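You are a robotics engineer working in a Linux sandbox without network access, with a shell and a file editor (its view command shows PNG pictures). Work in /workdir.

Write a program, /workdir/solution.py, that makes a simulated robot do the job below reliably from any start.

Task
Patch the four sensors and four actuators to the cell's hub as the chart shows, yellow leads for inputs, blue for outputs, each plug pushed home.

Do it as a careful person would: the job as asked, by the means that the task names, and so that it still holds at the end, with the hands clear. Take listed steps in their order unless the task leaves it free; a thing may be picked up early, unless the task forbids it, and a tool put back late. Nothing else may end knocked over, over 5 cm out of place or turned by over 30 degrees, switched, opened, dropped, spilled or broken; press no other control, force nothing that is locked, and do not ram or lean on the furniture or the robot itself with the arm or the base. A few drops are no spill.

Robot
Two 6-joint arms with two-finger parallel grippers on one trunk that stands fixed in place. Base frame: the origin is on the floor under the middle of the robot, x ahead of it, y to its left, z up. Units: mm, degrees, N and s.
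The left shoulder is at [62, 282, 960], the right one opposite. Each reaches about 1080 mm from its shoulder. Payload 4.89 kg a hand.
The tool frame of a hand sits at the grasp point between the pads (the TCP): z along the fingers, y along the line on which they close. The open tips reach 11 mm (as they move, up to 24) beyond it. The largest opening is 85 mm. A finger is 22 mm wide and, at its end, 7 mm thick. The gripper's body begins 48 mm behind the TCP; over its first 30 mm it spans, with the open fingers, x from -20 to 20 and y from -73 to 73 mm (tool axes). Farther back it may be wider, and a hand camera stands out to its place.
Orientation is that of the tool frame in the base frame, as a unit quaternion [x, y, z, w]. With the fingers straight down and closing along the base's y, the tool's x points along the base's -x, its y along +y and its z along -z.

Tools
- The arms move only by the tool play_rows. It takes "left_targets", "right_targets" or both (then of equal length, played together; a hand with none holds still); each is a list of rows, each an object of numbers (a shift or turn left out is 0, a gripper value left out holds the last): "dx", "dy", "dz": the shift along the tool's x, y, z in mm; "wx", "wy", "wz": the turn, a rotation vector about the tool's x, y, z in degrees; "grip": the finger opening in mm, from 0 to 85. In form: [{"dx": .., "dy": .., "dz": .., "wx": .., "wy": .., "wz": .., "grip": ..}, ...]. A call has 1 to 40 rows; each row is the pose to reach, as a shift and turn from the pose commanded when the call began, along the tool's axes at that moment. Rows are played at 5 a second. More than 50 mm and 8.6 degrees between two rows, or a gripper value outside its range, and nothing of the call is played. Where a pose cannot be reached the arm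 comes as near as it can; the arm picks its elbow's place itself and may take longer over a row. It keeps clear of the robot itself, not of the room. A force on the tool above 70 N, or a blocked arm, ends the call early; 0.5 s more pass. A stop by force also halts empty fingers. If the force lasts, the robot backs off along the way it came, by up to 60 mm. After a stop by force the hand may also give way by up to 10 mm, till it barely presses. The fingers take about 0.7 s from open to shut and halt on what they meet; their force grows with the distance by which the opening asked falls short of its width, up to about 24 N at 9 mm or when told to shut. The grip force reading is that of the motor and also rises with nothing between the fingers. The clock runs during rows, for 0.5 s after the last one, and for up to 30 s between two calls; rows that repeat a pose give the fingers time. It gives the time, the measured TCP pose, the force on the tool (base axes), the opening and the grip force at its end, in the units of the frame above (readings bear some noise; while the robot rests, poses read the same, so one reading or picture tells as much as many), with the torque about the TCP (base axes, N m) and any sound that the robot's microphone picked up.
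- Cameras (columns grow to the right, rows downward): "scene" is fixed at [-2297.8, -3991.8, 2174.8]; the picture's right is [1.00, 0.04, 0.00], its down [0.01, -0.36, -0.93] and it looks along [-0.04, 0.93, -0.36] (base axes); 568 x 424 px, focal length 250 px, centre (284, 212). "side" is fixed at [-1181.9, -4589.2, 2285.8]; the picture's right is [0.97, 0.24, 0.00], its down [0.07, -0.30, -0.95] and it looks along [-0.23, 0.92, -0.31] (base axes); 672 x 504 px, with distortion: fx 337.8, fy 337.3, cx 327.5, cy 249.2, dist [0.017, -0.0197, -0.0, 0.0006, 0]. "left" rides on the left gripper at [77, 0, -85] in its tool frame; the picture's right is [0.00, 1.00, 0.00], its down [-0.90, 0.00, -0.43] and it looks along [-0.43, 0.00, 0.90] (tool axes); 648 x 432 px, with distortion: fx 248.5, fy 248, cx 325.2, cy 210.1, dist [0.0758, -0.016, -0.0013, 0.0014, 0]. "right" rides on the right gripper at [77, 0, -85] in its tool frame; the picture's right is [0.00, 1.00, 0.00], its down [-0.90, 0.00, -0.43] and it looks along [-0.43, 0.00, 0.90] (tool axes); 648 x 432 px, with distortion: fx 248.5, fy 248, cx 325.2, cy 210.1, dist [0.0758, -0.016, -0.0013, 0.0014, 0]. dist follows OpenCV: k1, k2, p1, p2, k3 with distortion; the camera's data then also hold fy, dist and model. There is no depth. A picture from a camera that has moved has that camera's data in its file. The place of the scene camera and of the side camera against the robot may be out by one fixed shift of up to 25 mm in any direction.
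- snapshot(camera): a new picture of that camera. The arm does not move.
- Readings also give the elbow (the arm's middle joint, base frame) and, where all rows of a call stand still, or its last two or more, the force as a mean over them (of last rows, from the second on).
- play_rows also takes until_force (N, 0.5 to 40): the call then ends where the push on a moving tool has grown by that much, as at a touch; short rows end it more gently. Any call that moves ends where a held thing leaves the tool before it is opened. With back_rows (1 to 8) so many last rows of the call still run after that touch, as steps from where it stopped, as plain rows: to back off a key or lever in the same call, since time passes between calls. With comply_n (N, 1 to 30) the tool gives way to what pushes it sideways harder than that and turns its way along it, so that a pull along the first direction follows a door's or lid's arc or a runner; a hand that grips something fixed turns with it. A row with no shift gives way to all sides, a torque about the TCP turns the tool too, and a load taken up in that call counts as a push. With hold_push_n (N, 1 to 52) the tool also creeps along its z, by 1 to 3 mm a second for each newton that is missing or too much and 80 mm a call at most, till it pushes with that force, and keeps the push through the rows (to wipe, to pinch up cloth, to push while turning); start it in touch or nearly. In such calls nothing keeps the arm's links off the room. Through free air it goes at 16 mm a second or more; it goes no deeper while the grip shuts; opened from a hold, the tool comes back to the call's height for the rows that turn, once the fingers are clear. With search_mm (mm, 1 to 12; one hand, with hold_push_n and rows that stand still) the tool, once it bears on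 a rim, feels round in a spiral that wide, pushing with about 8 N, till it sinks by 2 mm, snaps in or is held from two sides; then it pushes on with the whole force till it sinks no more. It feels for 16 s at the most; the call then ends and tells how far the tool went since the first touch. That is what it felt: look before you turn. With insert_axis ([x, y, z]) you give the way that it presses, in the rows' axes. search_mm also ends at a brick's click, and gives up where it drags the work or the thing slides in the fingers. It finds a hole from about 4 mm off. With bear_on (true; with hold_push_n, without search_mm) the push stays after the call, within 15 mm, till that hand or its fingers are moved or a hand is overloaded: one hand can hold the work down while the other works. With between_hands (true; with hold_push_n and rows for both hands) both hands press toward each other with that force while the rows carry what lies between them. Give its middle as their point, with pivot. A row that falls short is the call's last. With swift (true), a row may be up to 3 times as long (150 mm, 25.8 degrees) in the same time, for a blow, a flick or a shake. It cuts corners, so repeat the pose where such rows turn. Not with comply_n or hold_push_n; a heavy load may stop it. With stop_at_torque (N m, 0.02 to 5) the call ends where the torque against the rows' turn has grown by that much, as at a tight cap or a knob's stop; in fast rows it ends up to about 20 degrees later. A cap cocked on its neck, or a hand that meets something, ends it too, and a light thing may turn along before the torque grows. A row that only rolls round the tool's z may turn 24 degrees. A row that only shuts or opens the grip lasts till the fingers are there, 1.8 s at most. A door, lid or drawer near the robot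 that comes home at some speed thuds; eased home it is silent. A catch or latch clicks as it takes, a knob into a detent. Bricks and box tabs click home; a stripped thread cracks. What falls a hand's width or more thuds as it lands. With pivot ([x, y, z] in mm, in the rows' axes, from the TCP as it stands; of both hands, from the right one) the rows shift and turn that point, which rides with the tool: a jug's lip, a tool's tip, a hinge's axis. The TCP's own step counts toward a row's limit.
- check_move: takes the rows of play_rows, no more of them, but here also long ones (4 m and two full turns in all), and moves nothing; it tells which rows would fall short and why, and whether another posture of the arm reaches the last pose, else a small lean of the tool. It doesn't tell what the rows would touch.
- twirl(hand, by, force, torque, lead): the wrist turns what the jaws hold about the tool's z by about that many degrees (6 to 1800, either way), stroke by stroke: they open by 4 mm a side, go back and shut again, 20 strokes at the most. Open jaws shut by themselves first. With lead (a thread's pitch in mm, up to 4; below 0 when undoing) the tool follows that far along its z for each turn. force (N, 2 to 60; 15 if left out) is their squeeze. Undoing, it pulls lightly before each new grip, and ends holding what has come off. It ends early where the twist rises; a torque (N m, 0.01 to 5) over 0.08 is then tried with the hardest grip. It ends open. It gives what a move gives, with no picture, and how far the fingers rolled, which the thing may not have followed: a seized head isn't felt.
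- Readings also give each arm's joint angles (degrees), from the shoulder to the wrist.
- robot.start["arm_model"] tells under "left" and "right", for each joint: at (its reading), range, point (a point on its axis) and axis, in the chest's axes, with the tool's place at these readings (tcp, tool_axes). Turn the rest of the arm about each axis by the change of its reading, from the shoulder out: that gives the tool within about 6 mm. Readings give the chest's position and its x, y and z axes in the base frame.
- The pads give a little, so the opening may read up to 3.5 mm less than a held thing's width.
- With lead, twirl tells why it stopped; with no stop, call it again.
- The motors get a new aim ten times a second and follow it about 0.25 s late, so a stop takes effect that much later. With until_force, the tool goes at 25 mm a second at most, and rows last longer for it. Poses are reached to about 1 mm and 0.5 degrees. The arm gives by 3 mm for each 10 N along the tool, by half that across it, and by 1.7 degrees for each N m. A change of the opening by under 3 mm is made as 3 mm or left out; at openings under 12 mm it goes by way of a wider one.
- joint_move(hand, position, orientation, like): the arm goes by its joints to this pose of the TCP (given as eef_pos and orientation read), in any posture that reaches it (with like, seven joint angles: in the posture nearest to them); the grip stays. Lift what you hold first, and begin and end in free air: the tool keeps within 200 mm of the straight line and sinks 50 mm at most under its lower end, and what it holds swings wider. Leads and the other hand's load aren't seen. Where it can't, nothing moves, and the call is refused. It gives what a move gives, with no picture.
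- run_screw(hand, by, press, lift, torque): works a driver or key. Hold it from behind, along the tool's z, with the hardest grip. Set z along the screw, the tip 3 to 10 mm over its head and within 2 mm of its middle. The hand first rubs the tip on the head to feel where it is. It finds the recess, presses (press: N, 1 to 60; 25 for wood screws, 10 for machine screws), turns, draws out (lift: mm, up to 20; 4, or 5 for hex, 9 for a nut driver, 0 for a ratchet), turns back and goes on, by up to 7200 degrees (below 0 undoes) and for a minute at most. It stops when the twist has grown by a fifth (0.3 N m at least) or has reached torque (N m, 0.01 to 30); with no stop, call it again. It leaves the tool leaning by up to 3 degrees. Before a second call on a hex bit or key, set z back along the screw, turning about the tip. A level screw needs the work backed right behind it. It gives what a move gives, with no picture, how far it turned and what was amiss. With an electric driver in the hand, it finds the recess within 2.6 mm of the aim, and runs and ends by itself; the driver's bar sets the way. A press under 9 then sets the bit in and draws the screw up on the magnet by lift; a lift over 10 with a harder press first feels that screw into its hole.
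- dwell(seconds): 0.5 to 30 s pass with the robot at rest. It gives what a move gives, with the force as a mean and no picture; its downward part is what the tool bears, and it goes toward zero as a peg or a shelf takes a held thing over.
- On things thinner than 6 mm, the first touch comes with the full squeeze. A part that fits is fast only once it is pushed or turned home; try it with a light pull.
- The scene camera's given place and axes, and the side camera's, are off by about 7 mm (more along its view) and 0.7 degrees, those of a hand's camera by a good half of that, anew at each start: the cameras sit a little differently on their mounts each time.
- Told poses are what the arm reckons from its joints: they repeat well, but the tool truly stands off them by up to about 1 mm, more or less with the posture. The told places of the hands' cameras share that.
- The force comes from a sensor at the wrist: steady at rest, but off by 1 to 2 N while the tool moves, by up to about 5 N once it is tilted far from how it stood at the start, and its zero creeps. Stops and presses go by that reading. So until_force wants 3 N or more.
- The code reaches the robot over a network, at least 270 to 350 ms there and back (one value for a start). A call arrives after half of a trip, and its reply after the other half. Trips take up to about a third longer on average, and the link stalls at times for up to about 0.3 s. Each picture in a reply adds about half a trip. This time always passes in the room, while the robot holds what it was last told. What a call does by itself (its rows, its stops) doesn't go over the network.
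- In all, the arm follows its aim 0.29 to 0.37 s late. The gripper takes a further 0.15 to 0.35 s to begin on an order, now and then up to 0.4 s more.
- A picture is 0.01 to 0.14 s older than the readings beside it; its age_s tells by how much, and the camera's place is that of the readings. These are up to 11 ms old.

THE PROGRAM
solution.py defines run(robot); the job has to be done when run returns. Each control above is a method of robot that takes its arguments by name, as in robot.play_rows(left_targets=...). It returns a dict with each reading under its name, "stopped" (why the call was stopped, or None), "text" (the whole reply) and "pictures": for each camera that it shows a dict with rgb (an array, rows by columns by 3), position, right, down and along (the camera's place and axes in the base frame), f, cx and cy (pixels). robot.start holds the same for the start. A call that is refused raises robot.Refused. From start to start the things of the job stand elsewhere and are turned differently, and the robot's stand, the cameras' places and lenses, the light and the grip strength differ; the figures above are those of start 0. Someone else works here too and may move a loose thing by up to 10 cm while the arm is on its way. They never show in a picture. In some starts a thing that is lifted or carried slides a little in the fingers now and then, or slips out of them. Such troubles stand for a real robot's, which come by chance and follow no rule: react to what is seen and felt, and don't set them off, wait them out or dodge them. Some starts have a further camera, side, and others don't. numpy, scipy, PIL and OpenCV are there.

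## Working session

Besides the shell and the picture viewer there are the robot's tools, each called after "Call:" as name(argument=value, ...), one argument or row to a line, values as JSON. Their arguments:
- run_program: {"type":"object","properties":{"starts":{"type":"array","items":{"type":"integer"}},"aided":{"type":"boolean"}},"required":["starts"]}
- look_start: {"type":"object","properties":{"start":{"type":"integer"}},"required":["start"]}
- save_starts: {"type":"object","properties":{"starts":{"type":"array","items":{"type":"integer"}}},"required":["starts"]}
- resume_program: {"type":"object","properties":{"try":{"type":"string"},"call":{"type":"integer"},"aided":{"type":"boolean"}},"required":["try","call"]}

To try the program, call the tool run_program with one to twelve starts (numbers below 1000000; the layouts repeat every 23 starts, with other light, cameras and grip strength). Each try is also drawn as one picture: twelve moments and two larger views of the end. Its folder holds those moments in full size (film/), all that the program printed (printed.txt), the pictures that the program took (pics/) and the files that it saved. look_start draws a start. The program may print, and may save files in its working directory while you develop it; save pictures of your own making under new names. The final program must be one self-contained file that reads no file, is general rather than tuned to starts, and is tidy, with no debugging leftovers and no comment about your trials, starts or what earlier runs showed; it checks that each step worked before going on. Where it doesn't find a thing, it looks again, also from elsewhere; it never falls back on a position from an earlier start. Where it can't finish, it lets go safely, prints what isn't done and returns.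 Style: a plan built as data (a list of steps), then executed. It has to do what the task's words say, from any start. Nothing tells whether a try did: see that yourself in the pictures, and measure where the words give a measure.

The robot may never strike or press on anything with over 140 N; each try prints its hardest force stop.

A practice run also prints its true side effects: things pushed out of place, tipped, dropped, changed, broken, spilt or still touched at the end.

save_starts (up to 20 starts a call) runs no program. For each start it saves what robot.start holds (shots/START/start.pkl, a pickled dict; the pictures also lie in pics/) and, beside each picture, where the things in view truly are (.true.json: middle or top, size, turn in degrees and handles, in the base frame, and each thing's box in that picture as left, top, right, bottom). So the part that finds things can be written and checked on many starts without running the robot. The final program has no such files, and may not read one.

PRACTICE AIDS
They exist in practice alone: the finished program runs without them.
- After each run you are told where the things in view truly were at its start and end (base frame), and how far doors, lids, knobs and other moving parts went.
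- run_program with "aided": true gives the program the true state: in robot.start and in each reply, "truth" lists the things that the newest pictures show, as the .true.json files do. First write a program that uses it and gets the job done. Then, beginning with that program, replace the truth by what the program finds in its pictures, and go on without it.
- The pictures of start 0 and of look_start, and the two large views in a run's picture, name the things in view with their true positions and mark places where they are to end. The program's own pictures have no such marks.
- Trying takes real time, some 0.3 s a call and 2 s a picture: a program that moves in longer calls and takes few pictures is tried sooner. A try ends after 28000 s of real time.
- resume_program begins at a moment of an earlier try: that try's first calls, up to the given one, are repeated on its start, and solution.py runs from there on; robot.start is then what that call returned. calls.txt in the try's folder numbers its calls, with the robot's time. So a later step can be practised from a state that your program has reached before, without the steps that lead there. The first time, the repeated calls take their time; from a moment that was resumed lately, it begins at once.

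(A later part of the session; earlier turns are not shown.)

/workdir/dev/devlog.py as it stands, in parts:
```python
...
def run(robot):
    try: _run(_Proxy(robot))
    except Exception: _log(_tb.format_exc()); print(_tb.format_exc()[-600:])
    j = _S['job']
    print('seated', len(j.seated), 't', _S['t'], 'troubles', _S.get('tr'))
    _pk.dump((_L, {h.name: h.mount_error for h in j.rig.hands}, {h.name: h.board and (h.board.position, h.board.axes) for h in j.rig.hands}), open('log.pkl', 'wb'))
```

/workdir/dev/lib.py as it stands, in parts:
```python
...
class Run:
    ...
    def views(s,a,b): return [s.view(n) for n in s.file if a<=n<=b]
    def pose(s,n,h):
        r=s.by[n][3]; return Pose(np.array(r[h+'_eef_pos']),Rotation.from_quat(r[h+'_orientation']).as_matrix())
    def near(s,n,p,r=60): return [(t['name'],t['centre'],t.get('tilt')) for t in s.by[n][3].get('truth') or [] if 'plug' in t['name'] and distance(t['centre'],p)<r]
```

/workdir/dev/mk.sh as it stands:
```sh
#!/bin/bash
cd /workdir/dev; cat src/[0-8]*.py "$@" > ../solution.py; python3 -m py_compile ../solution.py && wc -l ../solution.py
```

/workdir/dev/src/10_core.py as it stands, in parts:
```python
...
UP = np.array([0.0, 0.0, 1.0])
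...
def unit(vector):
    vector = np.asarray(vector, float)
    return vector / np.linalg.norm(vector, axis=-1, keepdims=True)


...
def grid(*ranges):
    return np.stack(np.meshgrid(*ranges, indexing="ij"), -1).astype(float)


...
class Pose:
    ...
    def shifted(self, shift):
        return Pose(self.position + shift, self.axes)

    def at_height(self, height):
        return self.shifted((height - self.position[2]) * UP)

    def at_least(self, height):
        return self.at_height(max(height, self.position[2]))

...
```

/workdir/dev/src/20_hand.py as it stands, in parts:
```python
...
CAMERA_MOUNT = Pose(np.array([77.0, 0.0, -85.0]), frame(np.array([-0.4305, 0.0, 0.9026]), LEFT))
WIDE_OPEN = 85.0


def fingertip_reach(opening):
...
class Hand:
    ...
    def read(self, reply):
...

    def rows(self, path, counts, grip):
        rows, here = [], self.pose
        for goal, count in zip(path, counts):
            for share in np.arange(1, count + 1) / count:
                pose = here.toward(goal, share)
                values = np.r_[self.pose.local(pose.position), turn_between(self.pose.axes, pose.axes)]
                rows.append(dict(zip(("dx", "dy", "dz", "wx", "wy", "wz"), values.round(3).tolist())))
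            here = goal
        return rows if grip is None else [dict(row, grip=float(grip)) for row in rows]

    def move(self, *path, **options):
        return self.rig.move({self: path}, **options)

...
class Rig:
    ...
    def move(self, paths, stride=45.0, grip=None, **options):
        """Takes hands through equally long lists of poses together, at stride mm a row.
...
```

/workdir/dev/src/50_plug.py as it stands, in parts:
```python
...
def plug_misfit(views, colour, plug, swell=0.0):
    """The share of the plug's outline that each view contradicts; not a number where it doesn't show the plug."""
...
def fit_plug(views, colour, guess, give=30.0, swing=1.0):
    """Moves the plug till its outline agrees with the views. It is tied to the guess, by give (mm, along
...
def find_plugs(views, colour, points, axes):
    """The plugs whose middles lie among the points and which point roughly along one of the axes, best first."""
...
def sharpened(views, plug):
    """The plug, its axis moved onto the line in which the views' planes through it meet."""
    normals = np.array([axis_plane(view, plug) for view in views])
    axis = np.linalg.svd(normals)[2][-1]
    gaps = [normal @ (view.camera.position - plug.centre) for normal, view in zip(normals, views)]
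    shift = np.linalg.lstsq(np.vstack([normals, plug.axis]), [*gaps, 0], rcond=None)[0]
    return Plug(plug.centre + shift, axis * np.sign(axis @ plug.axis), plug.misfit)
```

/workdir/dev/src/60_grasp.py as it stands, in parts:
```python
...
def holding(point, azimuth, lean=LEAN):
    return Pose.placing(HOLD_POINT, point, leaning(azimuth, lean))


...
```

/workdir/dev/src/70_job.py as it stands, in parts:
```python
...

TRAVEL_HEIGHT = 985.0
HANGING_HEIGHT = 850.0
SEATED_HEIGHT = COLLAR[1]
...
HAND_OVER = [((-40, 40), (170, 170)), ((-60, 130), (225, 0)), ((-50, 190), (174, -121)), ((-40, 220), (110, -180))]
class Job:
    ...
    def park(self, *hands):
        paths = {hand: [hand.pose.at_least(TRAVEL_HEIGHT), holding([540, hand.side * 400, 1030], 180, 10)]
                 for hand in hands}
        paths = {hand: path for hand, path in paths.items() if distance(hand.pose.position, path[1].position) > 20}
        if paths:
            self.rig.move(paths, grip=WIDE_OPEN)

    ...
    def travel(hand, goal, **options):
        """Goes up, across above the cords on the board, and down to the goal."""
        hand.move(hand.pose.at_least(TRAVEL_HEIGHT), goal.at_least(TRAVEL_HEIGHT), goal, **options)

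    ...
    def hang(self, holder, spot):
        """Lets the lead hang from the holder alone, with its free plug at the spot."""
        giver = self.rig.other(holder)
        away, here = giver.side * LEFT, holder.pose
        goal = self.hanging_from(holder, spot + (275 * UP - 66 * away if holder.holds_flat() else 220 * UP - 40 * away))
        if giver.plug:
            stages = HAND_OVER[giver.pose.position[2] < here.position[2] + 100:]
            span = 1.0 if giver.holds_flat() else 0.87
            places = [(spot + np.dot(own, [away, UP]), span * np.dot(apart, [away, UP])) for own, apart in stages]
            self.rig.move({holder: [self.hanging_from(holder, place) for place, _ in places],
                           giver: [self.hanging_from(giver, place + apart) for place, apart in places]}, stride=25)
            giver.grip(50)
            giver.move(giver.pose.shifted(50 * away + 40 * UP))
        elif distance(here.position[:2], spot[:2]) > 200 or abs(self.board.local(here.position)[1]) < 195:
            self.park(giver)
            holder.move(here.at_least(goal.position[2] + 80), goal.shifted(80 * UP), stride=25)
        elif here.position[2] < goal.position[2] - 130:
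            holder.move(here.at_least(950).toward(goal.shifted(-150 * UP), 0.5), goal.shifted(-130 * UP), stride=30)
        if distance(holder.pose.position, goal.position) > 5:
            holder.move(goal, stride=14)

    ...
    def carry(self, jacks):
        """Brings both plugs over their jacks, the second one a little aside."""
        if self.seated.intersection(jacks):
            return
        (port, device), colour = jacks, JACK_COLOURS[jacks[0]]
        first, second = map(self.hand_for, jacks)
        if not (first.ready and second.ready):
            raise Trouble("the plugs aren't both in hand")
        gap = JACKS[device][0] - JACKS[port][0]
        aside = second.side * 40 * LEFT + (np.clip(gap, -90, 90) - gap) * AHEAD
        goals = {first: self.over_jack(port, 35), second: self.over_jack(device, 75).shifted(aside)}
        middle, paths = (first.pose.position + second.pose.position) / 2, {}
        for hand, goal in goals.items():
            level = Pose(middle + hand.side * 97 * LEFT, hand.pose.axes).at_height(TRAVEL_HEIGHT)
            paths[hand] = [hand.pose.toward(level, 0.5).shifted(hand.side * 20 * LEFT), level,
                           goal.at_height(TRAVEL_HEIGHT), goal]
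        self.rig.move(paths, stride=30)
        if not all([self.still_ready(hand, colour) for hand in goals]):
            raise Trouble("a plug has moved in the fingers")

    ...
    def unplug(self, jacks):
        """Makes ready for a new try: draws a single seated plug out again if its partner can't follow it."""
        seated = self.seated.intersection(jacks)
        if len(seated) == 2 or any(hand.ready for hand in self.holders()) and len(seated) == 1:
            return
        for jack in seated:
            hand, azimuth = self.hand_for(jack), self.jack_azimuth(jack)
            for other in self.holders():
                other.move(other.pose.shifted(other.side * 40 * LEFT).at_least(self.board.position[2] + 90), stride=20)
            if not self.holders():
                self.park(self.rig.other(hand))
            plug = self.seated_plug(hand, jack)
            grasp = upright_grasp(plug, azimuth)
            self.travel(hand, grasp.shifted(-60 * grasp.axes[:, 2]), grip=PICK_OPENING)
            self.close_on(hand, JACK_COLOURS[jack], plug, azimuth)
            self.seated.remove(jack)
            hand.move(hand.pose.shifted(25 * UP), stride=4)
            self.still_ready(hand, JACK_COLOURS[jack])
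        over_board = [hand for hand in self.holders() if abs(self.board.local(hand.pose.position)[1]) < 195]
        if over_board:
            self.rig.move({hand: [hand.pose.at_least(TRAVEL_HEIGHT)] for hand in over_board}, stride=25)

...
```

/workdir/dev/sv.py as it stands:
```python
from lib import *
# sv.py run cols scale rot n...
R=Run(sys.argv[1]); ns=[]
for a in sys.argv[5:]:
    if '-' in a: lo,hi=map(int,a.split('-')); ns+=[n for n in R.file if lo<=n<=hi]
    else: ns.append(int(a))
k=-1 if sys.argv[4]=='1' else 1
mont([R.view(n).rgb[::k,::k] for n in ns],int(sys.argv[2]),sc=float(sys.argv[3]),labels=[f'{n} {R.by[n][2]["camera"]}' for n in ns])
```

```bash
cd /workdir/runs; for s in 0 2 4 6 7 8 9 13; do echo == $s; grep -E "TROUBLE|False|out of reach" 010_start$s/dev.log | cut -c1-260; done; head -30 010_start0/dev.log | cut -c1-250
```

```text
== 0
[14 24]     play_rows [] None left hand out of reach, approached as far as the arm can: row 2 (row 2: joint 3 at its end (1 is at the shoulder); short by 11.0 mm and 0.0 degrees) ('left', [781.2, -88.3, 973.8], [0.5, -0.2, -0.1], 85.1)
[14 24] == TASK find the board with the right hand False find the board with the right hand: a move fell short
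== 2
== 4
== 6
== 7
== 8
== 9
== 13
[13 21] == TASK find the board with the left hand True 
[14 24]     play_rows [] None left hand out of reach, approached as far as the arm can: row 2 (row 2: joint 3 at its end (1 is at the shoulder); short by 11.0 mm and 0.0 degrees) ('left', [781.2, -88.3, 973.8], [0.5, -0.2, -0.1], 85.1)
[14 24] == TASK find the board with the right hand False find the board with the right hand: a move fell short
[25 44] == TASK find the board with the right hand True 
[27 50]    read_chart {'IN 2': 'LIGHT BARRIER', 'IN 4': 'PROXIMITY', 'IN 1': 'DOOR SWITCH', 'IN 3': 'PRESSURE', 'OUT 3': 'BEACON', 'OUT 1': 'BUZZER', 'OUT 4': 'GRIPPER VALVE', 'OUT 2': 'BELT MOTOR'}
[27 50] == TASK read the chart True 
[27 50] find_lead (yellow)
[32 59]    find_plugs (P[652.2 326.5 746.1][-99.  13.   5.]m0.09,P[646.8 214.2 746.2][-96. -27.  -2.]m0.10,P[728.6 197.5 746. ][-100.    2.    1.]m0.10,P[960.8 130.5 745.9][99. -5. -9.]m0.11,P[950.8 280.6 746.1][ 99. -14.  -1.]m0.11,P[1030.7  208.3  
[32 59]   -> find_lead (left,(V,V),P[728.6 197.5 746. ][-100.    2.    1.]m0.10,Pose[728.8 197.5 765. ]r-1)
[37 71] hang (left,[721.1 189.7 850. ])
[43 85]    find_plugs (P[723.9 192.3 854.6][   2.    2. -100.]m0.11)
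[50 96]    find_plugs (P[724.2 192.9 854.3][   4.    6. -100.]m0.11)
[52 99] close_on (right,yellow,P[723.9 192.4 854.4][   3.    2. -100.]m0.11,225)
[55 104]    body_end 0.25
[55 104] hang (right,[721.1 189.7 850. ])
[55 104] Traceback (most recent call last):
  File "solution.py", line 1292, in run
    try: _run(_Proxy(robot))
         ~~~~^^^^^^^^^^^^^^^
  File "solution.py", line 1218, in run
    execute(task)
    ~~~~~~~^^^^^^
  File "solution.py", line 1208, in execute
    if any(take_steps(task.name, task.steps) for _ in range(task.tries)):
       ~~~^^^^^^^^^^^^^^^^^^^^^^^^^^^^^^^^^^^^^^^^^^^^^^^^^^^^^^^^^^^^^^
  File "solution.py", line 1208, in <genexpr>
    if any(take_steps(task.name, task.steps) for _ in range(task.tries)):
           ~~~~~~~~~~^^^^^^^^^^^^^^^^^^^^^^^
  File "solution.py", line 1282, in take_steps
    with contextlib.redirect_stdout(b): r = _ts(name, steps)
```

```bash
cd /workdir/dev; cat src/45_chart.py
```

```text
# ---------------------------------------------------------------- the chart

# Each of the chart's cells has a bar in the lead's colour, a device's name over it and a port beside it.
BAR_LENGTH, COLUMN_PITCH, ROW_PITCH = 120, 281, 76
CELL_ORIGIN = (40, 60)
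NAME_FIELD, PORT_FIELD = np.s_[17:44, 22:266], np.s_[45:75, 168:271]


def chart_bars(picture, colour):
    """The two ends of each straight, thin bar of this colour, from the top down."""
    count, labels = cv2.connectedComponents((tint(picture, colour) > 0.25).astype(np.uint8))
    bars = []
    for label in range(1, count):
        spots = np.argwhere(labels == label)[:, ::-1]
        if len(spots) >= 60:
            variances, directions = np.linalg.eigh(np.cov(spots.T))
            thickness, length = np.sqrt(12 * variances)
            half = directions[:, 1] * np.sign(directions[0, 1]) * length / 2
            if 35 < length < 160 and length > 7 * thickness and abs(half[1]) < 0.6 * half[0]:
                bars.append(spots.mean(0) + [-half, half])
    return sorted(sorted(bars, key=lambda bar: distance(*bar))[-7:], key=lambda bar: bar[:, 1].mean())


def chart_cells(view):
    """The chart's eight cells, upright and square-on, by colour; None if they aren't in the picture."""
    lens = np.array([[view.focal[0], 0, view.centre[0]], [0, view.focal[1], view.centre[1]], [0, 0, 1]])
    picture = np.ascontiguousarray(cv2.undistort(view.rgb, lens, view.distortion)[::-1, ::-1])
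    places = np.array([[(column * COLUMN_PITCH + end, row * ROW_PITCH) for end in (0, BAR_LENGTH)]
                       for column in range(2) for row in range(4)], float)
    best, flatten = 6.0, None
    for yellow, blue in product(*(combinations(chart_bars(picture, colour), 4) for colour in SIDES)):
        ends = np.reshape(yellow + blue, (-1, 1, 2))
        mapping, _ = cv2.findHomography(ends, places.reshape(-1, 1, 2))
        if mapping is not None:
            error = np.abs(cv2.perspectiveTransform(ends, mapping).ravel() - places.ravel()).max()
            if error < best:
                best, flatten = error, mapping
    if flatten is None:
        return None
    grey = cv2.cvtColor(picture, cv2.COLOR_RGB2GRAY)
    cells = [cv2.warpPerspective(grey, np.array([[1, 0, CELL_ORIGIN[0] - x], [0, 1, CELL_ORIGIN[1] - y], [0, 0, 1]])
                                 @ flatten, (COLUMN_PITCH, 90), flags=cv2.INTER_CUBIC) for x, y in places[:, 0]]
    return dict(zip(SIDES, (cells[:4], cells[4:])))


def trimmed(ink):
    """The ink's bounding box, scaled to a standard height."""
    rows, columns = np.flatnonzero((ink > 0.6).sum(1) > 1), np.flatnonzero((ink > 0.6).sum(0) > 1)
    if len(rows) < 8 or len(columns) < 4:
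        return np.zeros((20, 8), np.float32)
    box = ink[rows[0]:rows[-1] + 1, columns[0]:columns[-1] + 1]
    return cv2.resize(box, (max(4, round(20 * box.shape[1] / box.shape[0])), 20), interpolation=cv2.INTER_AREA)


def printed(field):
    dark, paper = np.percentile(field, [2, 85])
    return trimmed(np.clip((paper - field) / max(paper - dark, 10), 0, 1).astype(np.float32))


def lettered(text, font):
    ink = np.zeros((80, 50 * len(text) + 40), np.uint8)
    cv2.putText(ink, text, (15, 60), font, 2, 255, 6)
    return trimmed(ink.astype(np.float32) / 255)


def last_glyph(ink):
    gaps = np.flatnonzero(ink[:, :-8].max(0) < 0.4)
    return ink[:, gaps[-1] + 1:] if len(gaps) else ink


def unlikeness(ink, model):
    """How much two pieces of lettering differ when their columns may shift a little against each other."""
    ink = cv2.GaussianBlur(ink, (0, 0), 1.0)
    model = cv2.GaussianBlur(cv2.resize(model, ink.shape[::-1], interpolation=cv2.INTER_AREA), (0, 0), 1.0)
    costs = ((ink.T[:, None] - model.T[None]) ** 2).mean(-1)
    total = np.r_[0.0, np.full(len(costs), np.inf)]
    for row in costs:
        total = np.r_[np.inf, row + np.minimum(total[:-1], np.minimum(total[1:], np.r_[np.inf, total[:-2]]) + 0.04)]
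    return total[-1] / len(costs)


def assign(inks, texts):
    """The text that each ink shows, every text being used once; None if that isn't plain."""
    models = [[lettered(text, font) for font in (cv2.FONT_HERSHEY_SIMPLEX, cv2.FONT_HERSHEY_COMPLEX)]
              for text in texts]
    costs = np.array([[min(unlikeness(ink, model) for model in faces) for faces in models] for ink in inks])
    (best, order), (second, _) = sorted((costs[range(4), order].sum(), order) for order in permutations(range(4)))[:2]
    return [texts[index] for index in order] if second > 1.35 * best else None


def read_chart(view):
    """Which device the chart gives to each port; None if it can't be read in this view."""
    cells, wiring = chart_cells(view), {}
    if cells is None:
        return None
    for colour in SIDES:
        devices = assign([printed(cell[NAME_FIELD]) for cell in cells[colour]], DEVICES[colour])
        numbers = assign([last_glyph(printed(cell[PORT_FIELD])) for cell in cells[colour]], "1234")
        if devices is None or numbers is None:
            return None
        wiring.update({PORTS[colour][int(number) - 1]: device for device, number in zip(devices, numbers)})
    return wiring
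```

```bash
cd /workdir/dev; python3 - <<'E'
import re
p='src/70_job.py'; s=open(p).read()
s=s.replace("stages = HAND_OVER[giver.pose.position[2] < here.position[2] + 100:]","stages = HAND_OVER if giver.pose.position[2] > here.position[2] + 100 else HAND_OVER[1:]")
s=s.replace("TRAVEL_HEIGHT = 985.0\n","")
s=s.replace("paths = {hand: [hand.pose.at_least(TRAVEL_HEIGHT), holding(","paths = {hand: [hand.above(hand.pose), holding(")
s=s.replace("hand.move(hand.pose.at_least(TRAVEL_HEIGHT), goal.at_least(TRAVEL_HEIGHT), goal, **options)","hand.move(hand.above(hand.pose), hand.above(goal), goal, **options)")
s=s.replace("goal.at_height(TRAVEL_HEIGHT), goal]","hand.above(goal), goal]")
s=s.replace("{hand: [hand.pose.at_least(TRAVEL_HEIGHT)] for hand in over_board}","{hand: [hand.above(hand.pose)] for hand in over_board}")
open(p,'w').write(s)
p='src/20_hand.py'; s=open(p).read()
s=s.replace("WIDE_OPEN = 85.0\n","WIDE_OPEN = 85.0\nTRAVEL_HEIGHT = 985.0\n")
s=s.replace('''    def rows(self, path, counts, grip):''','''    def above(self, pose):
        """The pose raised to the height for travel, and drawn toward the shoulder as far as the arm needs."""
        high = pose.at_least(TRAVEL_HEIGHT)
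        inward = unit((self.arm.points[0] - high.position) * [1, 1, 0])
        return next(filter(self.reaches, (high.shifted(step * inward) for step in range(0, 120, 15))), high)

    def rows(self, path, counts, grip):''')
open(p,'w').write(s)
p='devlog.py'; s=open(p).read()
s=s.replace("print(_tb.format_exc()[-600:])","print(_tb.format_exc()[-200:])")
open(p,'w').write(s)
E
./mk.sh devlog.py
```

```text
1302 ../solution.py
```

Call:
run_program(
  starts=[1],
  aided=true,
)

```text
start 1: the program ran to its end; ended at 971 s after 471 calls; force stops 0; side effects: none; picture: runs/011_start1/film.png
truly, at the start (base frame, mm): yellow lead middle [815.0, 132.0, 743.0]; yellow plug middle [659.0, 123.0, 746.0], turned -86.0 degrees; yellow plug middle [972.0, 143.0, 746.0], turned -86.0 degrees; yellow lead middle [843.0, 173.0, 743.0]; yellow plug middle [687.0, 162.0, 746.0], turned -86.0 degrees; yellow plug middle [999.0, 186.0, 746.0], turned -86.0 degrees; yellow lead middle [791.0, 262.0, 744.0]; yellow plug middle [641.0, 216.0, 746.0], turned -73.0 degrees; yellow plug middle [940.0, 310.0, 747.0], turned -72.0 degrees; yellow lead middle [862.0, 296.0, 743.0]; yellow plug middle [713.0, 344.0, 746.0], turned -108.0 degrees; yellow plug middle [1011.0, 249.0, 746.0], turned -108.0 degrees; blue lead middle [804.0, -303.0, 743.0]; blue plug middle [648.0, -307.0, 746.0], turned -89.0 degrees; blue plug middle [961.0, -300.0, 746.0], turned -89.0 degrees; blue lead middle [886.0, -460.0, 745.0]
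truly, at the end (base frame, mm): yellow lead middle [915.0, -33.0, 861.0]; yellow plug middle [923.0, 14.0, 791.0], turned 163.0 degrees; yellow plug middle [854.0, -70.0, 791.0], turned 145.0 degrees; yellow lead middle [564.0, 117.0, 648.0]; yellow plug middle [642.0, 111.0, 747.0], turned 100.0 degrees; yellow plug middle [550.0, 105.0, 511.0], turned 16.0 degrees; yellow lead middle [881.0, -5.0, 829.0]; yellow plug middle [793.0, 14.0, 791.0], turned 173.0 degrees; yellow plug middle [906.0, -70.0, 791.0], turned 155.0 degrees; yellow lead middle [798.0, -13.0, 842.0]; yellow plug middle [728.0, 14.0, 791.0], turned 164.0 degrees; yellow plug middle [801.0, -71.0, 791.0], turned 149.0 degrees; blue lead middle [881.0, -151.0, 862.0]; blue plug middle [923.0, -195.0, 791.0], turned 11.0 degrees; blue plug middle [802.0, -110.0, 791.0], turned 25.0 degrees; blue lead middle [754.0, -443.0, 743.0]
truly, parts that move: brown spares box lid flap turns from 90 (shut) to 0 (open) degrees: 0 at the start, 0 to 0 on the way, 0 at the end
tion.py", line 1291, in take_steps
    if _S['tr'] > 25 or _S['t'] > 1900: raise RuntimeError('too long')
                                        ^^^^^^^^^^^^^^^^^^^^^^^^^^^^^^
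RuntimeError: too long

seated 12 t 971.3 troubles 26
```

```bash
cd /workdir/runs; grep -nE "TASK" 011_start1/dev.log | cut -c1-200 | head -50
```

```text
1:[13 19] == TASK find the board with the left hand True 
2:[24 39] == TASK find the board with the right hand True 
4:[26 45] == TASK read the chart True 
32:[80 166] == TASK patch DOOR SWITCH to IN 1 True 
60:[133 285] == TASK patch BUZZER to OUT 1 True 
88:[186 400] == TASK patch LIGHT BARRIER to IN 2 True 
116:[239 514] == TASK patch BELT MOTOR to OUT 2 True 
132:[302 640] == TASK patch PRESSURE to IN 3 False patch PRESSURE to IN 3: no plug hung still where it could be taken
161:[362 767] == TASK patch PRESSURE to IN 3 True 
189:[415 884] == TASK patch BEACON to OUT 3 True 
218:[447 934] == TASK patch PROXIMITY to IN 4 False patch PROXIMITY to IN 4: a move fell short
222:[448 936] == TASK patch PROXIMITY to IN 4 False patch PROXIMITY to IN 4: a move fell short
226:[449 938] == TASK patch PROXIMITY to IN 4 False patch PROXIMITY to IN 4: a move fell short
230:[450 939] == TASK patch PROXIMITY to IN 4 False patch PROXIMITY to IN 4: a move fell short
234:[451 941] == TASK patch PROXIMITY to IN 4 False patch PROXIMITY to IN 4: a move fell short
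238:[452 942] == TASK patch PROXIMITY to IN 4 False patch PROXIMITY to IN 4: a move fell short
242:[453 944] == TASK patch PROXIMITY to IN 4 False patch PROXIMITY to IN 4: a move fell short
246:[454 945] == TASK patch PROXIMITY to IN 4 False patch PROXIMITY to IN 4: a move fell short
250:[455 947] == TASK patch PROXIMITY to IN 4 False patch PROXIMITY to IN 4: a move fell short
254:[456 948] == TASK patch PROXIMITY to IN 4 False patch PROXIMITY to IN 4: a move fell short
258:[457 950] == TASK patch PROXIMITY to IN 4 False patch PROXIMITY to IN 4: a move fell short
262:[458 951] == TASK patch GRIPPER VALVE to OUT 4 False patch GRIPPER VALVE to OUT 4: a move fell short
266:[459 953] == TASK patch GRIPPER VALVE to OUT 4 False patch GRIPPER VALVE to OUT 4: a move fell short
270:[460 954] == TASK patch GRIPPER VALVE to OUT 4 False patch GRIPPER VALVE to OUT 4: a move fell short
274:[461 956] == TASK patch GRIPPER VALVE to OUT 4 False patch GRIPPER VALVE to OUT 4: a move fell short
278:[462 957] == TASK patch GRIPPER VALVE to OUT 4 False patch GRIPPER VALVE to OUT 4: a move fell short
282:[463 959] == TASK patch GRIPPER VALVE to OUT 4 False patch GRIPPER VALVE to OUT 4: a move fell short
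286:[464 960] == TASK patch GRIPPER VALVE to OUT 4 False patch GRIPPER VALVE to OUT 4: a move fell short
290:[465 962] == TASK patch GRIPPER VALVE to OUT 4 False patch GRIPPER VALVE to OUT 4: a move fell short
294:[466 963] == TASK patch GRIPPER VALVE to OUT 4 False patch GRIPPER VALVE to OUT 4: a move fell short
298:[467 965] == TASK patch GRIPPER VALVE to OUT 4 False patch GRIPPER VALVE to OUT 4: a move fell short
302:[468 967] == TASK patch GRIPPER VALVE to OUT 4 False patch GRIPPER VALVE to OUT 4: a move fell short
304:[469 968] == TASK inspect the board False inspect the board: a move fell short
306:[470 970] == TASK inspect the board False inspect the board: a move fell short
310:[471 971] == TASK patch PROXIMITY to IN 4 False patch PROXIMITY to IN 4: a move fell short
```

```bash
cd /workdir/runs; sed -n '4,32p;116,136p;189,226p' 011_start1/dev.log | cut -c1-330
```

```text
[26 45] == TASK read the chart True 
[26 45] find_lead (yellow)
[31 55]    find_plugs (P[716.7 342.  746.8][-96.  25.  10.]m0.09,P[663.7 123.1 746.8][-99.  -5.  15.]m0.10,P[646.2 217.6 745.8][-96. -29.  -2.]m0.10,P[691.8 162.5 746.8][-100.   -6.    8.]m0.10,P[1005.   250.7  746.3][ 96. -26.  -8.]m0.11,P[934.  308.9 746.5][96. 29. -5.]m0.12,P[964.9 143.  746.4][100.   6.  -7.]m0.12,P[992.7 18
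[31 55]   -> find_lead (left,(V,V),P[646.2 217.6 745.8][-96. -29.  -2.]m0.10,Pose[645.9 217.5 764.8]r17)
[36 67] hang (left,[720.8 189.8 850. ])
[42 82]    find_plugs (P[720.2 191.3 853.9][  -5.   -1. -100.]m0.12)
[44 85] close_on (right,yellow,P[720.1 191.3 854. ][  -5.    1. -100.]m0.12,225)
[47 90]    body_end 0.25
[47 90] hang (right,[720.8 189.8 850. ])
[54 105]    find_plugs (P[708.7 188.6 847.4][  2.  10. -99.]m0.13)
[56 108] close_on (left,yellow,P[708.7 187.9 847. ][   1.    6. -100.]m0.13,110)
[59 112]    body_end 0.50
[61 118]    body_end 0.25
[61 118]    ready right True 12.7 [(array([ 0.9, -0.2,  1.3]), 1)]
[62 118]    body_end -0.25
[62 118]    ready left True 12.7 [(array([ 0.1,  0.5, -1.1]), 0)]
[64 121]    body_end 0.25
[64 121]    ready right True 12.7 [(array([0.8, 0. , 1.1]), 1)]
[65 123] push_home (right)
[66 129]     play_rows ['insert_axis', 'hold_push_n', 'search_mm'] stopped in row 6 (right hand): it sank and bears again, or is held from two sides the right tool went since the first touch: [-1.0, 0.3, -7.6] | heard: snap ('right', [893.7, -71.1, 809.1], [-1.0, 0.4, 2.3], 12.7)
[66 129]   -> push_home True
[69 132]    body_end -0.25
[73 145]    body_end 0.00
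[73 145]    ready left True 12.7 [(array([ 1. ,  0.5, -0.3]), 0)]
[74 147] push_home (left)
[75 152]     play_rows ['insert_axis', 'hold_push_n', 'search_mm'] stopped in row 6 (left hand): it sank and bears again, or is held from two sides the left tool went since the first touch: [-0.3, 0.9, -7.1] | heard: snap ('left', [788.8, 23.8, 807.5], [-1.4, 0.2, 3.8], 12.7)
[75 152]   -> push_home True
[78 155]    body_end 0.00
[80 166] == TASK patch DOOR SWITCH to IN 1 True 
[239 514] == TASK patch BELT MOTOR to OUT 2 True 
[239 514] find_lead (yellow)
[243 520]    find_plugs (P[714.5 344.4 746.8][-95.  26.  16.]m0.09,P[691.8 164.7 746.2][-99. -16.   5.]m0.10,P[1002.3  251.   745.9][ 99. -17.  -4.]m0.12,P[994.1 186.7 745.3][100.   6.  -6.]m0.12,P[792.2  15.5 789.2][-23.  39. -89.]m0.18,P[852.2 -68.6 789.1][-20.  35. -92.]m0.24,P[798.1   6.3 777.6][ 61. -78.  16.]m0.33)
[243 520]   -> find_lead (left,(V,V),P[691.8 164.7 746.2][-99. -16.   5.]m0.10,Pose[692.8 164.8 765.2]r9)
[248 532] hang (left,[720.8 189.8 850. ])
[254 548]    find_plugs (P[719.7 190.4 855.3][  -1.    1. -100.]m0.12)
[256 551] close_on (right,yellow,P[719.5 190.4 855.4][  -1.    2. -100.]m0.12,225)
[259 556]    body_end 0.50
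[259 556] hang (right,[720.8 189.8 850. ])
[266 570]    find_plugs (P[710.8 188.6 848.7][  -2.    4. -100.]m0.12)
[273 582]    find_plugs (P[710.9 188.2 848.6][  -2.    1. -100.]m0.11)
[280 594]    find_plugs (P[710.8 188.  848. ][  -0.    1. -100.]m0.12)
[287 606]    find_plugs (P[711.1 188.6 847.7][  -2.    2. -100.]m0.12)
[294 617]    find_plugs (P[710.9 188.7 847.9][  -2.    2. -100.]m0.11)
[297 623] lay_down (yellow)
[298 627] hang (right,[720.8 189.8 850. ])
[302 640] == TASK patch PRESSURE to IN 3 False patch PRESSURE to IN 3: no plug hung still where it could be taken
[302 640] find_lead (yellow)
[306 645]    find_plugs (P[714.7 344.4 746.4][-95.  27.  14.]m0.09,P[1001.6  250.7  746.6][ 99. -15.  -7.]m0.12,P[791.6  16.2 790.7][-23.  37. -90.]m0.18,P[851.6 -67.6 789.9][-20.  33. -92.]m0.22,P[900.8 -64.4 796.8][-52.  65. -56.]m0.31)
[306 645]   -> find_lead (left,(V,V),P[714.7 344.4 746.4][-95.  27.  14.]m0.09,Pose[717.2 343.7 765.2]r-16)
[311 656] hang (left,[720.8 189.8 850. ])
[415 884] == TASK patch BEACON to OUT 3 True 
[415 884] find_lead (yellow)
[419 889]    find_plugs (P[636.  110.9 747.8][100.   0.  -3.]m0.10,P[791.2  17.  791.6][-24.  38. -90.]m0.18,P[727.7  16.4 790.9][-12.  50. -86.]m0.19,P[850.3 -65.5 792.4][-24.  38. -89.]m0.25,P[795.7 -58.9 799.5][-28.  49. -82.]m0.28,P[795.2  10.5 784.7][ 62. -76.  19.]m0.31)
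[419 889]   -> find_lead (left,(V,V),P[636.  110.9 747.8][100.   0.  -3.]m0.10,Pose[636.6 110.9 766.8]r-180)
[423 903]     play_rows ['until_force'] None left hand out of reach, approached as far as the arm can: row 3 (row 3: joint 6 at its end (1 is at the shoulder); short by 3.0 mm and 9.0 degrees) ('left', [635.1, 108.0, 787.3], [0.3, 0.5, -0.5], 25.9)
[424 904]     play_rows ['until_force'] None left hand out of reach, approached as far as the arm can: row 1 (row 1: joint 6 at its end (1 is at the shoulder); short by 1.0 mm and 7.0 degrees) ('left', [634.7, 107.2, 787.3], [0.0, 0.7, -0.6], 25.9)
[425 905]     play_rows ['until_force'] None left hand out of reach, approached as far as the arm can: row 1 (row 1: joint 6 at its end (1 is at the shoulder); short by 1.0 mm and 7.0 degrees) ('left', [634.8, 107.2, 787.3], [-0.1, 0.8, -0.8], 25.9)
[426 907]     play_rows ['until_force'] None left hand out of reach, approached as far as the arm can: row 1 (row 1: joint 6 at its end (1 is at the shoulder); short by 1.0 mm and 7.0 degrees) ('left', [635.2, 105.9, 787.5], [0.8, -0.1, -0.8], 25.9)
[427 908]     play_rows ['until_force'] None left hand out of reach, approached as far as the arm can: row 1 (row 1: joint 6 at its end (1 is at the shoulder); short by 1.0 mm and 7.0 degrees) ('left', [635.0, 104.9, 787.2], [0.3, 0.5, -0.6], 25.9)
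[428 909]     play_rows ['until_force'] None left hand out of reach, approached as far as the arm can: row 1 (row 1: joint 6 at its end (1 is at the shoulder); short by 1.0 mm and 7.0 degrees) ('left', [634.5, 104.0, 787.1], [0.0, 0.5, -0.8], 25.9)
[429 910]     play_rows ['until_force'] None left hand out of reach, approached as far as the arm can: row 1 (row 1: joint 6 at its end (1 is at the shoulder); short by 1.0 mm and 7.0 degrees) ('left', [634.5, 104.0, 787.1], [-0.2, 0.5, -1.3], 25.9)
[430 912]     play_rows ['until_force'] None left hand out of reach, approached as far as the arm can: row 1 (row 1: joint 6 at its end (1 is at the shoulder); short by 1.0 mm and 7.0 degrees) ('left', [633.9, 103.0, 787.2], [0.2, 1.0, -0.7], 25.9)
[431 913]     play_rows ['until_force'] None left hand out of reach, approached as far as the arm can: row 1 (row 1: joint 6 at its end (1 is at the shoulder); short by 1.0 mm and 7.0 degrees) ('left', [633.6, 101.9, 787.3], [0.2, 1.2, -1.1], 25.9)
[432 914]     play_rows ['until_force'] None left hand out of reach, approached as far as the arm can: row 1 (row 1: joint 6 at its end (1 is at the shoulder); short by 1.0 mm and 7.0 degrees) ('left', [633.2, 101.2, 787.3], [0.3, 1.7, -0.6], 25.9)
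[433 916]     play_rows ['until_force'] None left hand out of reach, approached as far as the arm can: row 1 (row 1: joint 6 at its end (1 is at the shoulder); short by 1.0 mm and 7.0 degrees) ('left', [633.0, 100.6, 787.3], [0.3, 1.0, -0.8], 25.9)
[434 917]     play_rows ['until_force'] None left hand out of reach, approached as far as the arm can: row 1 (row 1: joint 6 at its end (1 is at the shoulder); short by 1.0 mm and 7.0 degrees) ('left', [633.0, 100.7, 787.3], [0.5, 1.2, -0.8], 25.9)
[435 918]     play_rows ['until_force'] None left hand out of reach, approached as far as the arm can: row 1 (row 1: joint 6 at its end (1 is at the shoulder); short by 1.0 mm and 7.0 degrees) ('left', [632.3, 99.5, 787.5], [0.5, 1.0, -1.4], 25.9)
[436 920]     play_rows ['until_force'] None left hand out of reach, approached as far as the arm can: row 1 (row 1: joint 6 at its end (1 is at the shoulder); short by 1.0 mm and 7.0 degrees) ('left', [632.0, 98.6, 787.6], [0.8, 1.5, -1.0], 25.9)
[437 921]     play_rows ['until_force'] None left hand out of reach, approached as far as the arm can: row 1 (row 1: joint 6 at its end (1 is at the shoulder); short by 1.0 mm and 7.0 degrees) ('left', [631.5, 97.7, 787.4], [1.0, 1.0, -1.3], 25.9)
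[438 922]     play_rows ['until_force'] None left hand out of reach, approached as far as the arm can: row 1 (row 1: joint 6 at its end (1 is at the shoulder); short by 1.0 mm and 7.0 degrees) ('left', [631.5, 97.8, 787.4], [0.5, 0.9, -0.9], 25.9)
[439 923]     play_rows ['until_force'] None left hand out of reach, approached as far as the arm can: row 1 (row 1: joint 6 at its end (1 is at the shoulder); short by 1.0 mm and 7.0 degrees) ('left', [631.9, 96.3, 787.2], [0.2, 0.5, -0.8], 25.9)
[440 925]     play_rows ['until_force'] None left hand out of reach, approached as far as the arm can: row 1 (row 1: joint 6 at its end (1 is at the shoulder); short by 1.0 mm and 7.0 degrees) ('left', [631.7, 95.5, 787.2], [-0.5, 0.9, -0.3], 25.9)
[441 926]     play_rows ['until_force'] None left hand out of reach, approached as far as the arm can: row 1 (row 1: joint 6 at its end (1 is at the shoulder); short by 1.0 mm and 7.0 degrees) ('left', [631.7, 95.5, 787.2], [-0.3, 1.0, -0.7], 25.9)
[442 927]     play_rows ['until_force'] None left hand out of reach, approached as far as the arm can: row 1 (row 1: joint 6 at its end (1 is at the shoulder); short by 1.0 mm and 7.0 degrees) ('left', [631.4, 94.4, 787.3], [0.0, 1.0, 0.0], 25.9)
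[443 929]     play_rows ['until_force'] None left hand out of reach, approached as far as the arm can: row 1 (row 1: joint 6 at its end (1 is at the shoulder); short by 1.0 mm and 7.0 degrees) ('left', [630.9, 93.5, 787.2], [-0.4, 1.1, -0.8], 25.9)
[444 930]     play_rows ['until_force'] None left hand out of reach, approached as far as the arm can: row 1 (row 1: joint 6 at its end (1 is at the shoulder); short by 1.0 mm and 7.0 degrees) ('left', [630.6, 92.7, 787.2], [-0.3, 0.4, -0.6], 25.9)
[445 931]     play_rows ['until_force'] None left hand out of reach, approached as far as the arm can: row 1 (row 1: joint 6 at its end (1 is at the shoulder); short by 1.0 mm and 7.0 degrees) ('left', [630.6, 92.7, 787.2], [-0.4, 0.4, -0.9], 25.9)
[446 932]     play_rows ['until_force'] None left hand out of reach, approached as far as the arm can: row 1 (row 1: joint 6 at its end (1 is at the shoulder); short by 1.0 mm and 7.0 degrees) ('left', [630.1, 91.7, 787.2], [-0.2, 1.0, -0.6], 25.9)
[447 934]     play_rows ['until_force'] None left hand out of reach, approached as far as the arm can: row 1 (row 1: joint 6 at its end (1 is at the shoulder); short by 1.0 mm and 7.0 degrees) ('left', [629.6, 90.7, 787.1], [0.2, 1.0, -0.9], 25.9)
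[447 934] == TASK patch PROXIMITY to IN 4 False patch PROXIMITY to IN 4: a move fell short
[447 934] find_lead (yellow)
[448 936]     play_rows [] None left hand out of reach, approached as far as the arm can: row 6 (row 6: joint 6 at its end (1 is at the shoulder); short by 6.0 mm and 7.0 degrees) ('left', [630.5, 90.3, 984.9], [1.0, 2.0, -0.6], 85.3)
[448 936] TROUBLE find_lead a move fell short
[448 936] == TASK patch PROXIMITY to IN 4 False patch PROXIMITY to IN 4: a move fell short
[448 936] find_lead (yellow)
[449 938]     play_rows [] None left hand out of reach, approached as far as the arm can: row 2 (row 2: joint 6 at its end (1 is at the shoulder); short by 6.0 mm and 7.0 degrees) ('left', [630.5, 90.3, 984.7], [1.0, 0.9, -0.9], 85.3)
[449 938] TROUBLE find_lead a move fell short
[449 938] == TASK patch PROXIMITY to IN 4 False patch PROXIMITY to IN 4: a move fell short
```

```bash
cd /workdir/dev; python3 sv.py 011_start1 3 0.75 1 264-275; cat > a12.py <<'E'
from lib import *
R=Run('011_start1')
for a in (264,271,278,285,292):
    vs=R.views(a-1,a+5); print([v.n for v in vs])
    spot=np.array([710.8,188.6,848.7]); span=np.arange(-70,71,2.5)
    rough=find_plugs(vs[:2],'yellow',spot+grid(span,span,span),[-UP])[0]
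    later=fit_plug(vs[1:3],'yellow',rough)
    print(rough,later,plug_misfit(vs[:3],'yellow',later), R.near(vs[2].n,spot))
E
python3 a12.py
```

```text
[264, 266, 268]
Plug(centre=array([710.76, 188.54, 848.7 ]), axis=array([-0.02,  0.04, -1.  ]), misfit=0.1182227761727338) Plug(centre=array([710.98, 190.44, 848.97]), axis=array([-0.01,  0.17, -0.99]), misfit=0.1635424413429481) [0.23 0.14 0.2 ] [('yellow plug', [711.0, 189.0, 844.0], 2)]
[271, 273, 275]
Plug(centre=array([710.85, 188.22, 848.58]), axis=array([-0.02,  0.01, -1.  ]), misfit=0.10968191822089404) Plug(centre=array([710.96, 190.81, 848.85]), axis=array([-0.02,  0.2 , -0.98]), misfit=0.1654356309005265) [0.27 0.12 0.21] [('yellow plug', [711.0, 189.0, 844.0], 2)]
[278, 280, 282]
Plug(centre=array([710.8 , 188.03, 848.05]), axis=array([-0.01,  0.01, -1.  ]), misfit=0.1207622305643855) Plug(centre=array([711.07, 192.1 , 848.46]), axis=array([-0.  ,  0.21, -0.98]), misfit=0.1624194381180889) [0.41 0.13 0.2 ] [('yellow plug', [711.0, 190.0, 843.0], 3)]
[285, 287, 289]
Plug(centre=array([711.12, 188.58, 847.78]), axis=array([-0.02,  0.01, -1.  ]), misfit=0.11663581219550417) Plug(centre=array([711.25, 190.75, 848.11]), axis=array([-0.01,  0.19, -0.98]), misfit=0.15520920586550874) [0.25 0.12 0.19] [('yellow plug', [711.0, 190.0, 843.0], 3)]
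[292, 294, 296]
Plug(centre=array([710.93, 188.65, 847.88]), axis=array([-0.02,  0.02, -1.  ]), misfit=0.10859381455354514) Plug(centre=array([711.07, 191.94, 848.48]), axis=array([-0.02,  0.22, -0.98]), misfit=0.16869437631285578) [0.32 0.13 0.22] [('yellow plug', [711.0, 190.0, 843.0], 3)]
```

View /workdir/view/v.png

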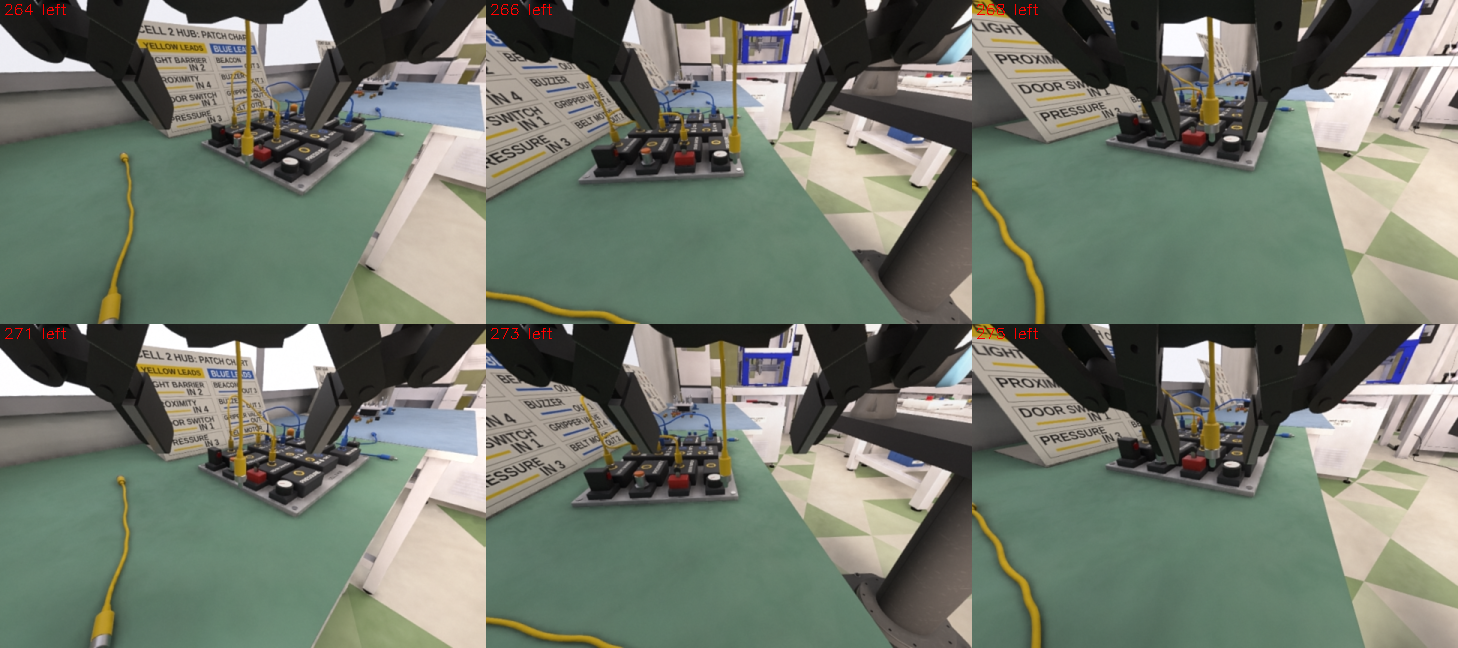

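```bash
cd /workdir/dev; cat > a12.py <<'E'
from lib import *
R=Run('011_start1')
for a in (264,271,278,285,292):
    vs=R.views(a-1,a+5)
    spot=np.array([710.8,188.6,848.7]); span=np.arange(-70,71,2.5)
    rough=find_plugs(vs[:2],'yellow',spot+grid(span,span,span),[-UP])[0]
    j=fit_plug(vs,'yellow',rough); s=sharpened(vs,j)
    print(j,s.centre,s.axis,plug_misfit(vs[:3],'yellow',j))
for n in range(296,307):
    l=R.by[n]; r=l[3]
    print(n,l[1],r.get('time_s'),r.get('right_eef_pos'),r.get('right_grip_width'),r.get('right_contact_force'),r.get('left_eef_pos'),[(t['name'][7:],t['centre']) for t in r.get('truth') or [] if 'yellow' in t['name'] and t['centre'][0]<760 and t['centre'][1]>60])
E
python3 a12.py;  python3 sv.py 011_start1 2 1 1 304 306
```

```text
Plug(centre=array([710.94, 188.69, 848.67]), axis=array([-0.02,  0.05, -1.  ]), misfit=0.14753597840158594) [710.95 188.32 848.65] [-0.02  0.02 -1.  ] [0.13 0.13 0.19]
Plug(centre=array([711.04, 188.43, 848.49]), axis=array([-0.02,  0.03, -1.  ]), misfit=0.14683509333983538) [710.92 188.32 848.49] [-0.03  0.03 -1.  ] [0.12 0.11 0.2 ]
Plug(centre=array([711.15, 188.25, 847.9 ]), axis=array([-0.01,  0.02, -1.  ]), misfit=0.16104227007225583) [711.23 188.14 847.9 ] [-0.03  0.05 -1.  ] [0.14 0.13 0.21]
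Plug(centre=array([711.25, 188.73, 847.78]), axis=array([-0.02,  0.03, -1.  ]), misfit=0.14087383375432472) [711.28 188.74 847.78] [-0.03  0.03 -1.  ] [0.13 0.11 0.18]
Plug(centre=array([711.15, 188.8 , 847.92]), axis=array([-0.02,  0.03, -1.  ]), misfit=0.14864459400608446) [711.16 188.73 847.92] [-0.03  0.04 -1.  ] [0.12 0.12 0.21]
296 snapshot None None None None None [('lead', [713.0, 182.0, 996.0]), ('plug', [711.0, 190.0, 843.0]), ('plug', [721.0, 150.0, 1062.0]), ('plug', [711.0, 347.0, 747.0])]
297 dwell 622.9 [718.2, 140.3, 1079.8] 12.7 [1.2, 1.4, -2.0] [696.4, 231.5, 860.1] [('lead', [713.0, 182.0, 996.0]), ('plug', [711.0, 190.0, 843.0]), ('plug', [721.0, 150.0, 1062.0]), ('plug', [711.0, 347.0, 747.0])]
298 play_rows 626.8 [718.2, 140.3, 1079.8] 12.7 [1.0, 1.4, -2.0] [533.1, 399.9, 1042.7] [('lead', [713.0, 182.0, 996.0]), ('plug', [711.0, 190.0, 843.0]), ('plug', [721.0, 150.0, 1062.0]), ('plug', [711.0, 347.0, 747.0])]
299 play_rows 631.9 [678.1, 138.7, 790.3] 12.7 [1.0, 0.6, -1.6] [533.4, 399.6, 1042.5] [('lead', [744.0, 185.0, 766.0]), ('plug', [681.0, 149.0, 772.0]), ('plug', [711.0, 347.0, 747.0])]
300 play_rows 634.2 [678.1, 138.7, 790.2] 50.5 [1.1, 1.2, -1.3] [533.4, 399.6, 1042.5] [('lead', [751.0, 183.0, 758.0]), ('plug', [678.0, 147.0, 759.0]), ('plug', [711.0, 347.0, 747.0])]
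301 play_rows 635.6 [678.1, 99.2, 850.1] 50.5 [1.0, 1.3, -1.9] [533.4, 399.5, 1042.5] [('lead', [750.0, 160.0, 745.0]), ('plug', [661.0, 127.0, 747.0]), ('plug', [711.0, 347.0, 747.0])]
302 play_rows 639.7 [535.5, -399.7, 1044.6] 85.3 [0.7, 0.4, -0.8] [533.4, 399.5, 1042.6] [('lead', [582.0, 125.0, 698.0]), ('plug', [705.0, 101.0, 747.0]), ('plug', [555.0, 130.0, 581.0]), ('plug', [711.0, 347.0, 747.0])]
303 play_rows 642.8 [535.5, -400.5, 1044.2] 85.3 [0.7, 0.5, -0.8] [758.0, 163.8, 950.5] [('lead', [579.0, 122.0, 684.0]), ('plug', [689.0, 104.0, 747.0]), ('plug', [550.0, 117.0, 559.0]), ('plug', [711.0, 347.0, 747.0])]
304 snapshot None None None None None [('lead', [579.0, 122.0, 685.0]), ('plug', [689.0, 104.0, 747.0]), ('plug', [550.0, 116.0, 559.0]), ('plug', [711.0, 347.0, 747.0])]
305 play_rows 645.0 [535.6, -400.2, 1044.3] 85.3 [0.7, 0.5, -0.9] [758.5, 216.9, 952.4] [('lead', [565.0, 120.0, 658.0]), ('plug', [652.0, 106.0, 747.0]), ('plug', [550.0, 110.0, 525.0]), ('plug', [711.0, 347.0, 747.0])]
306 snapshot None None None None None [('lead', [565.0, 119.0, 654.0]), ('plug', [648.0, 107.0, 747.0]), ('plug', [549.0, 109.0, 519.0]), ('plug', [711.0, 347.0, 747.0])]
```

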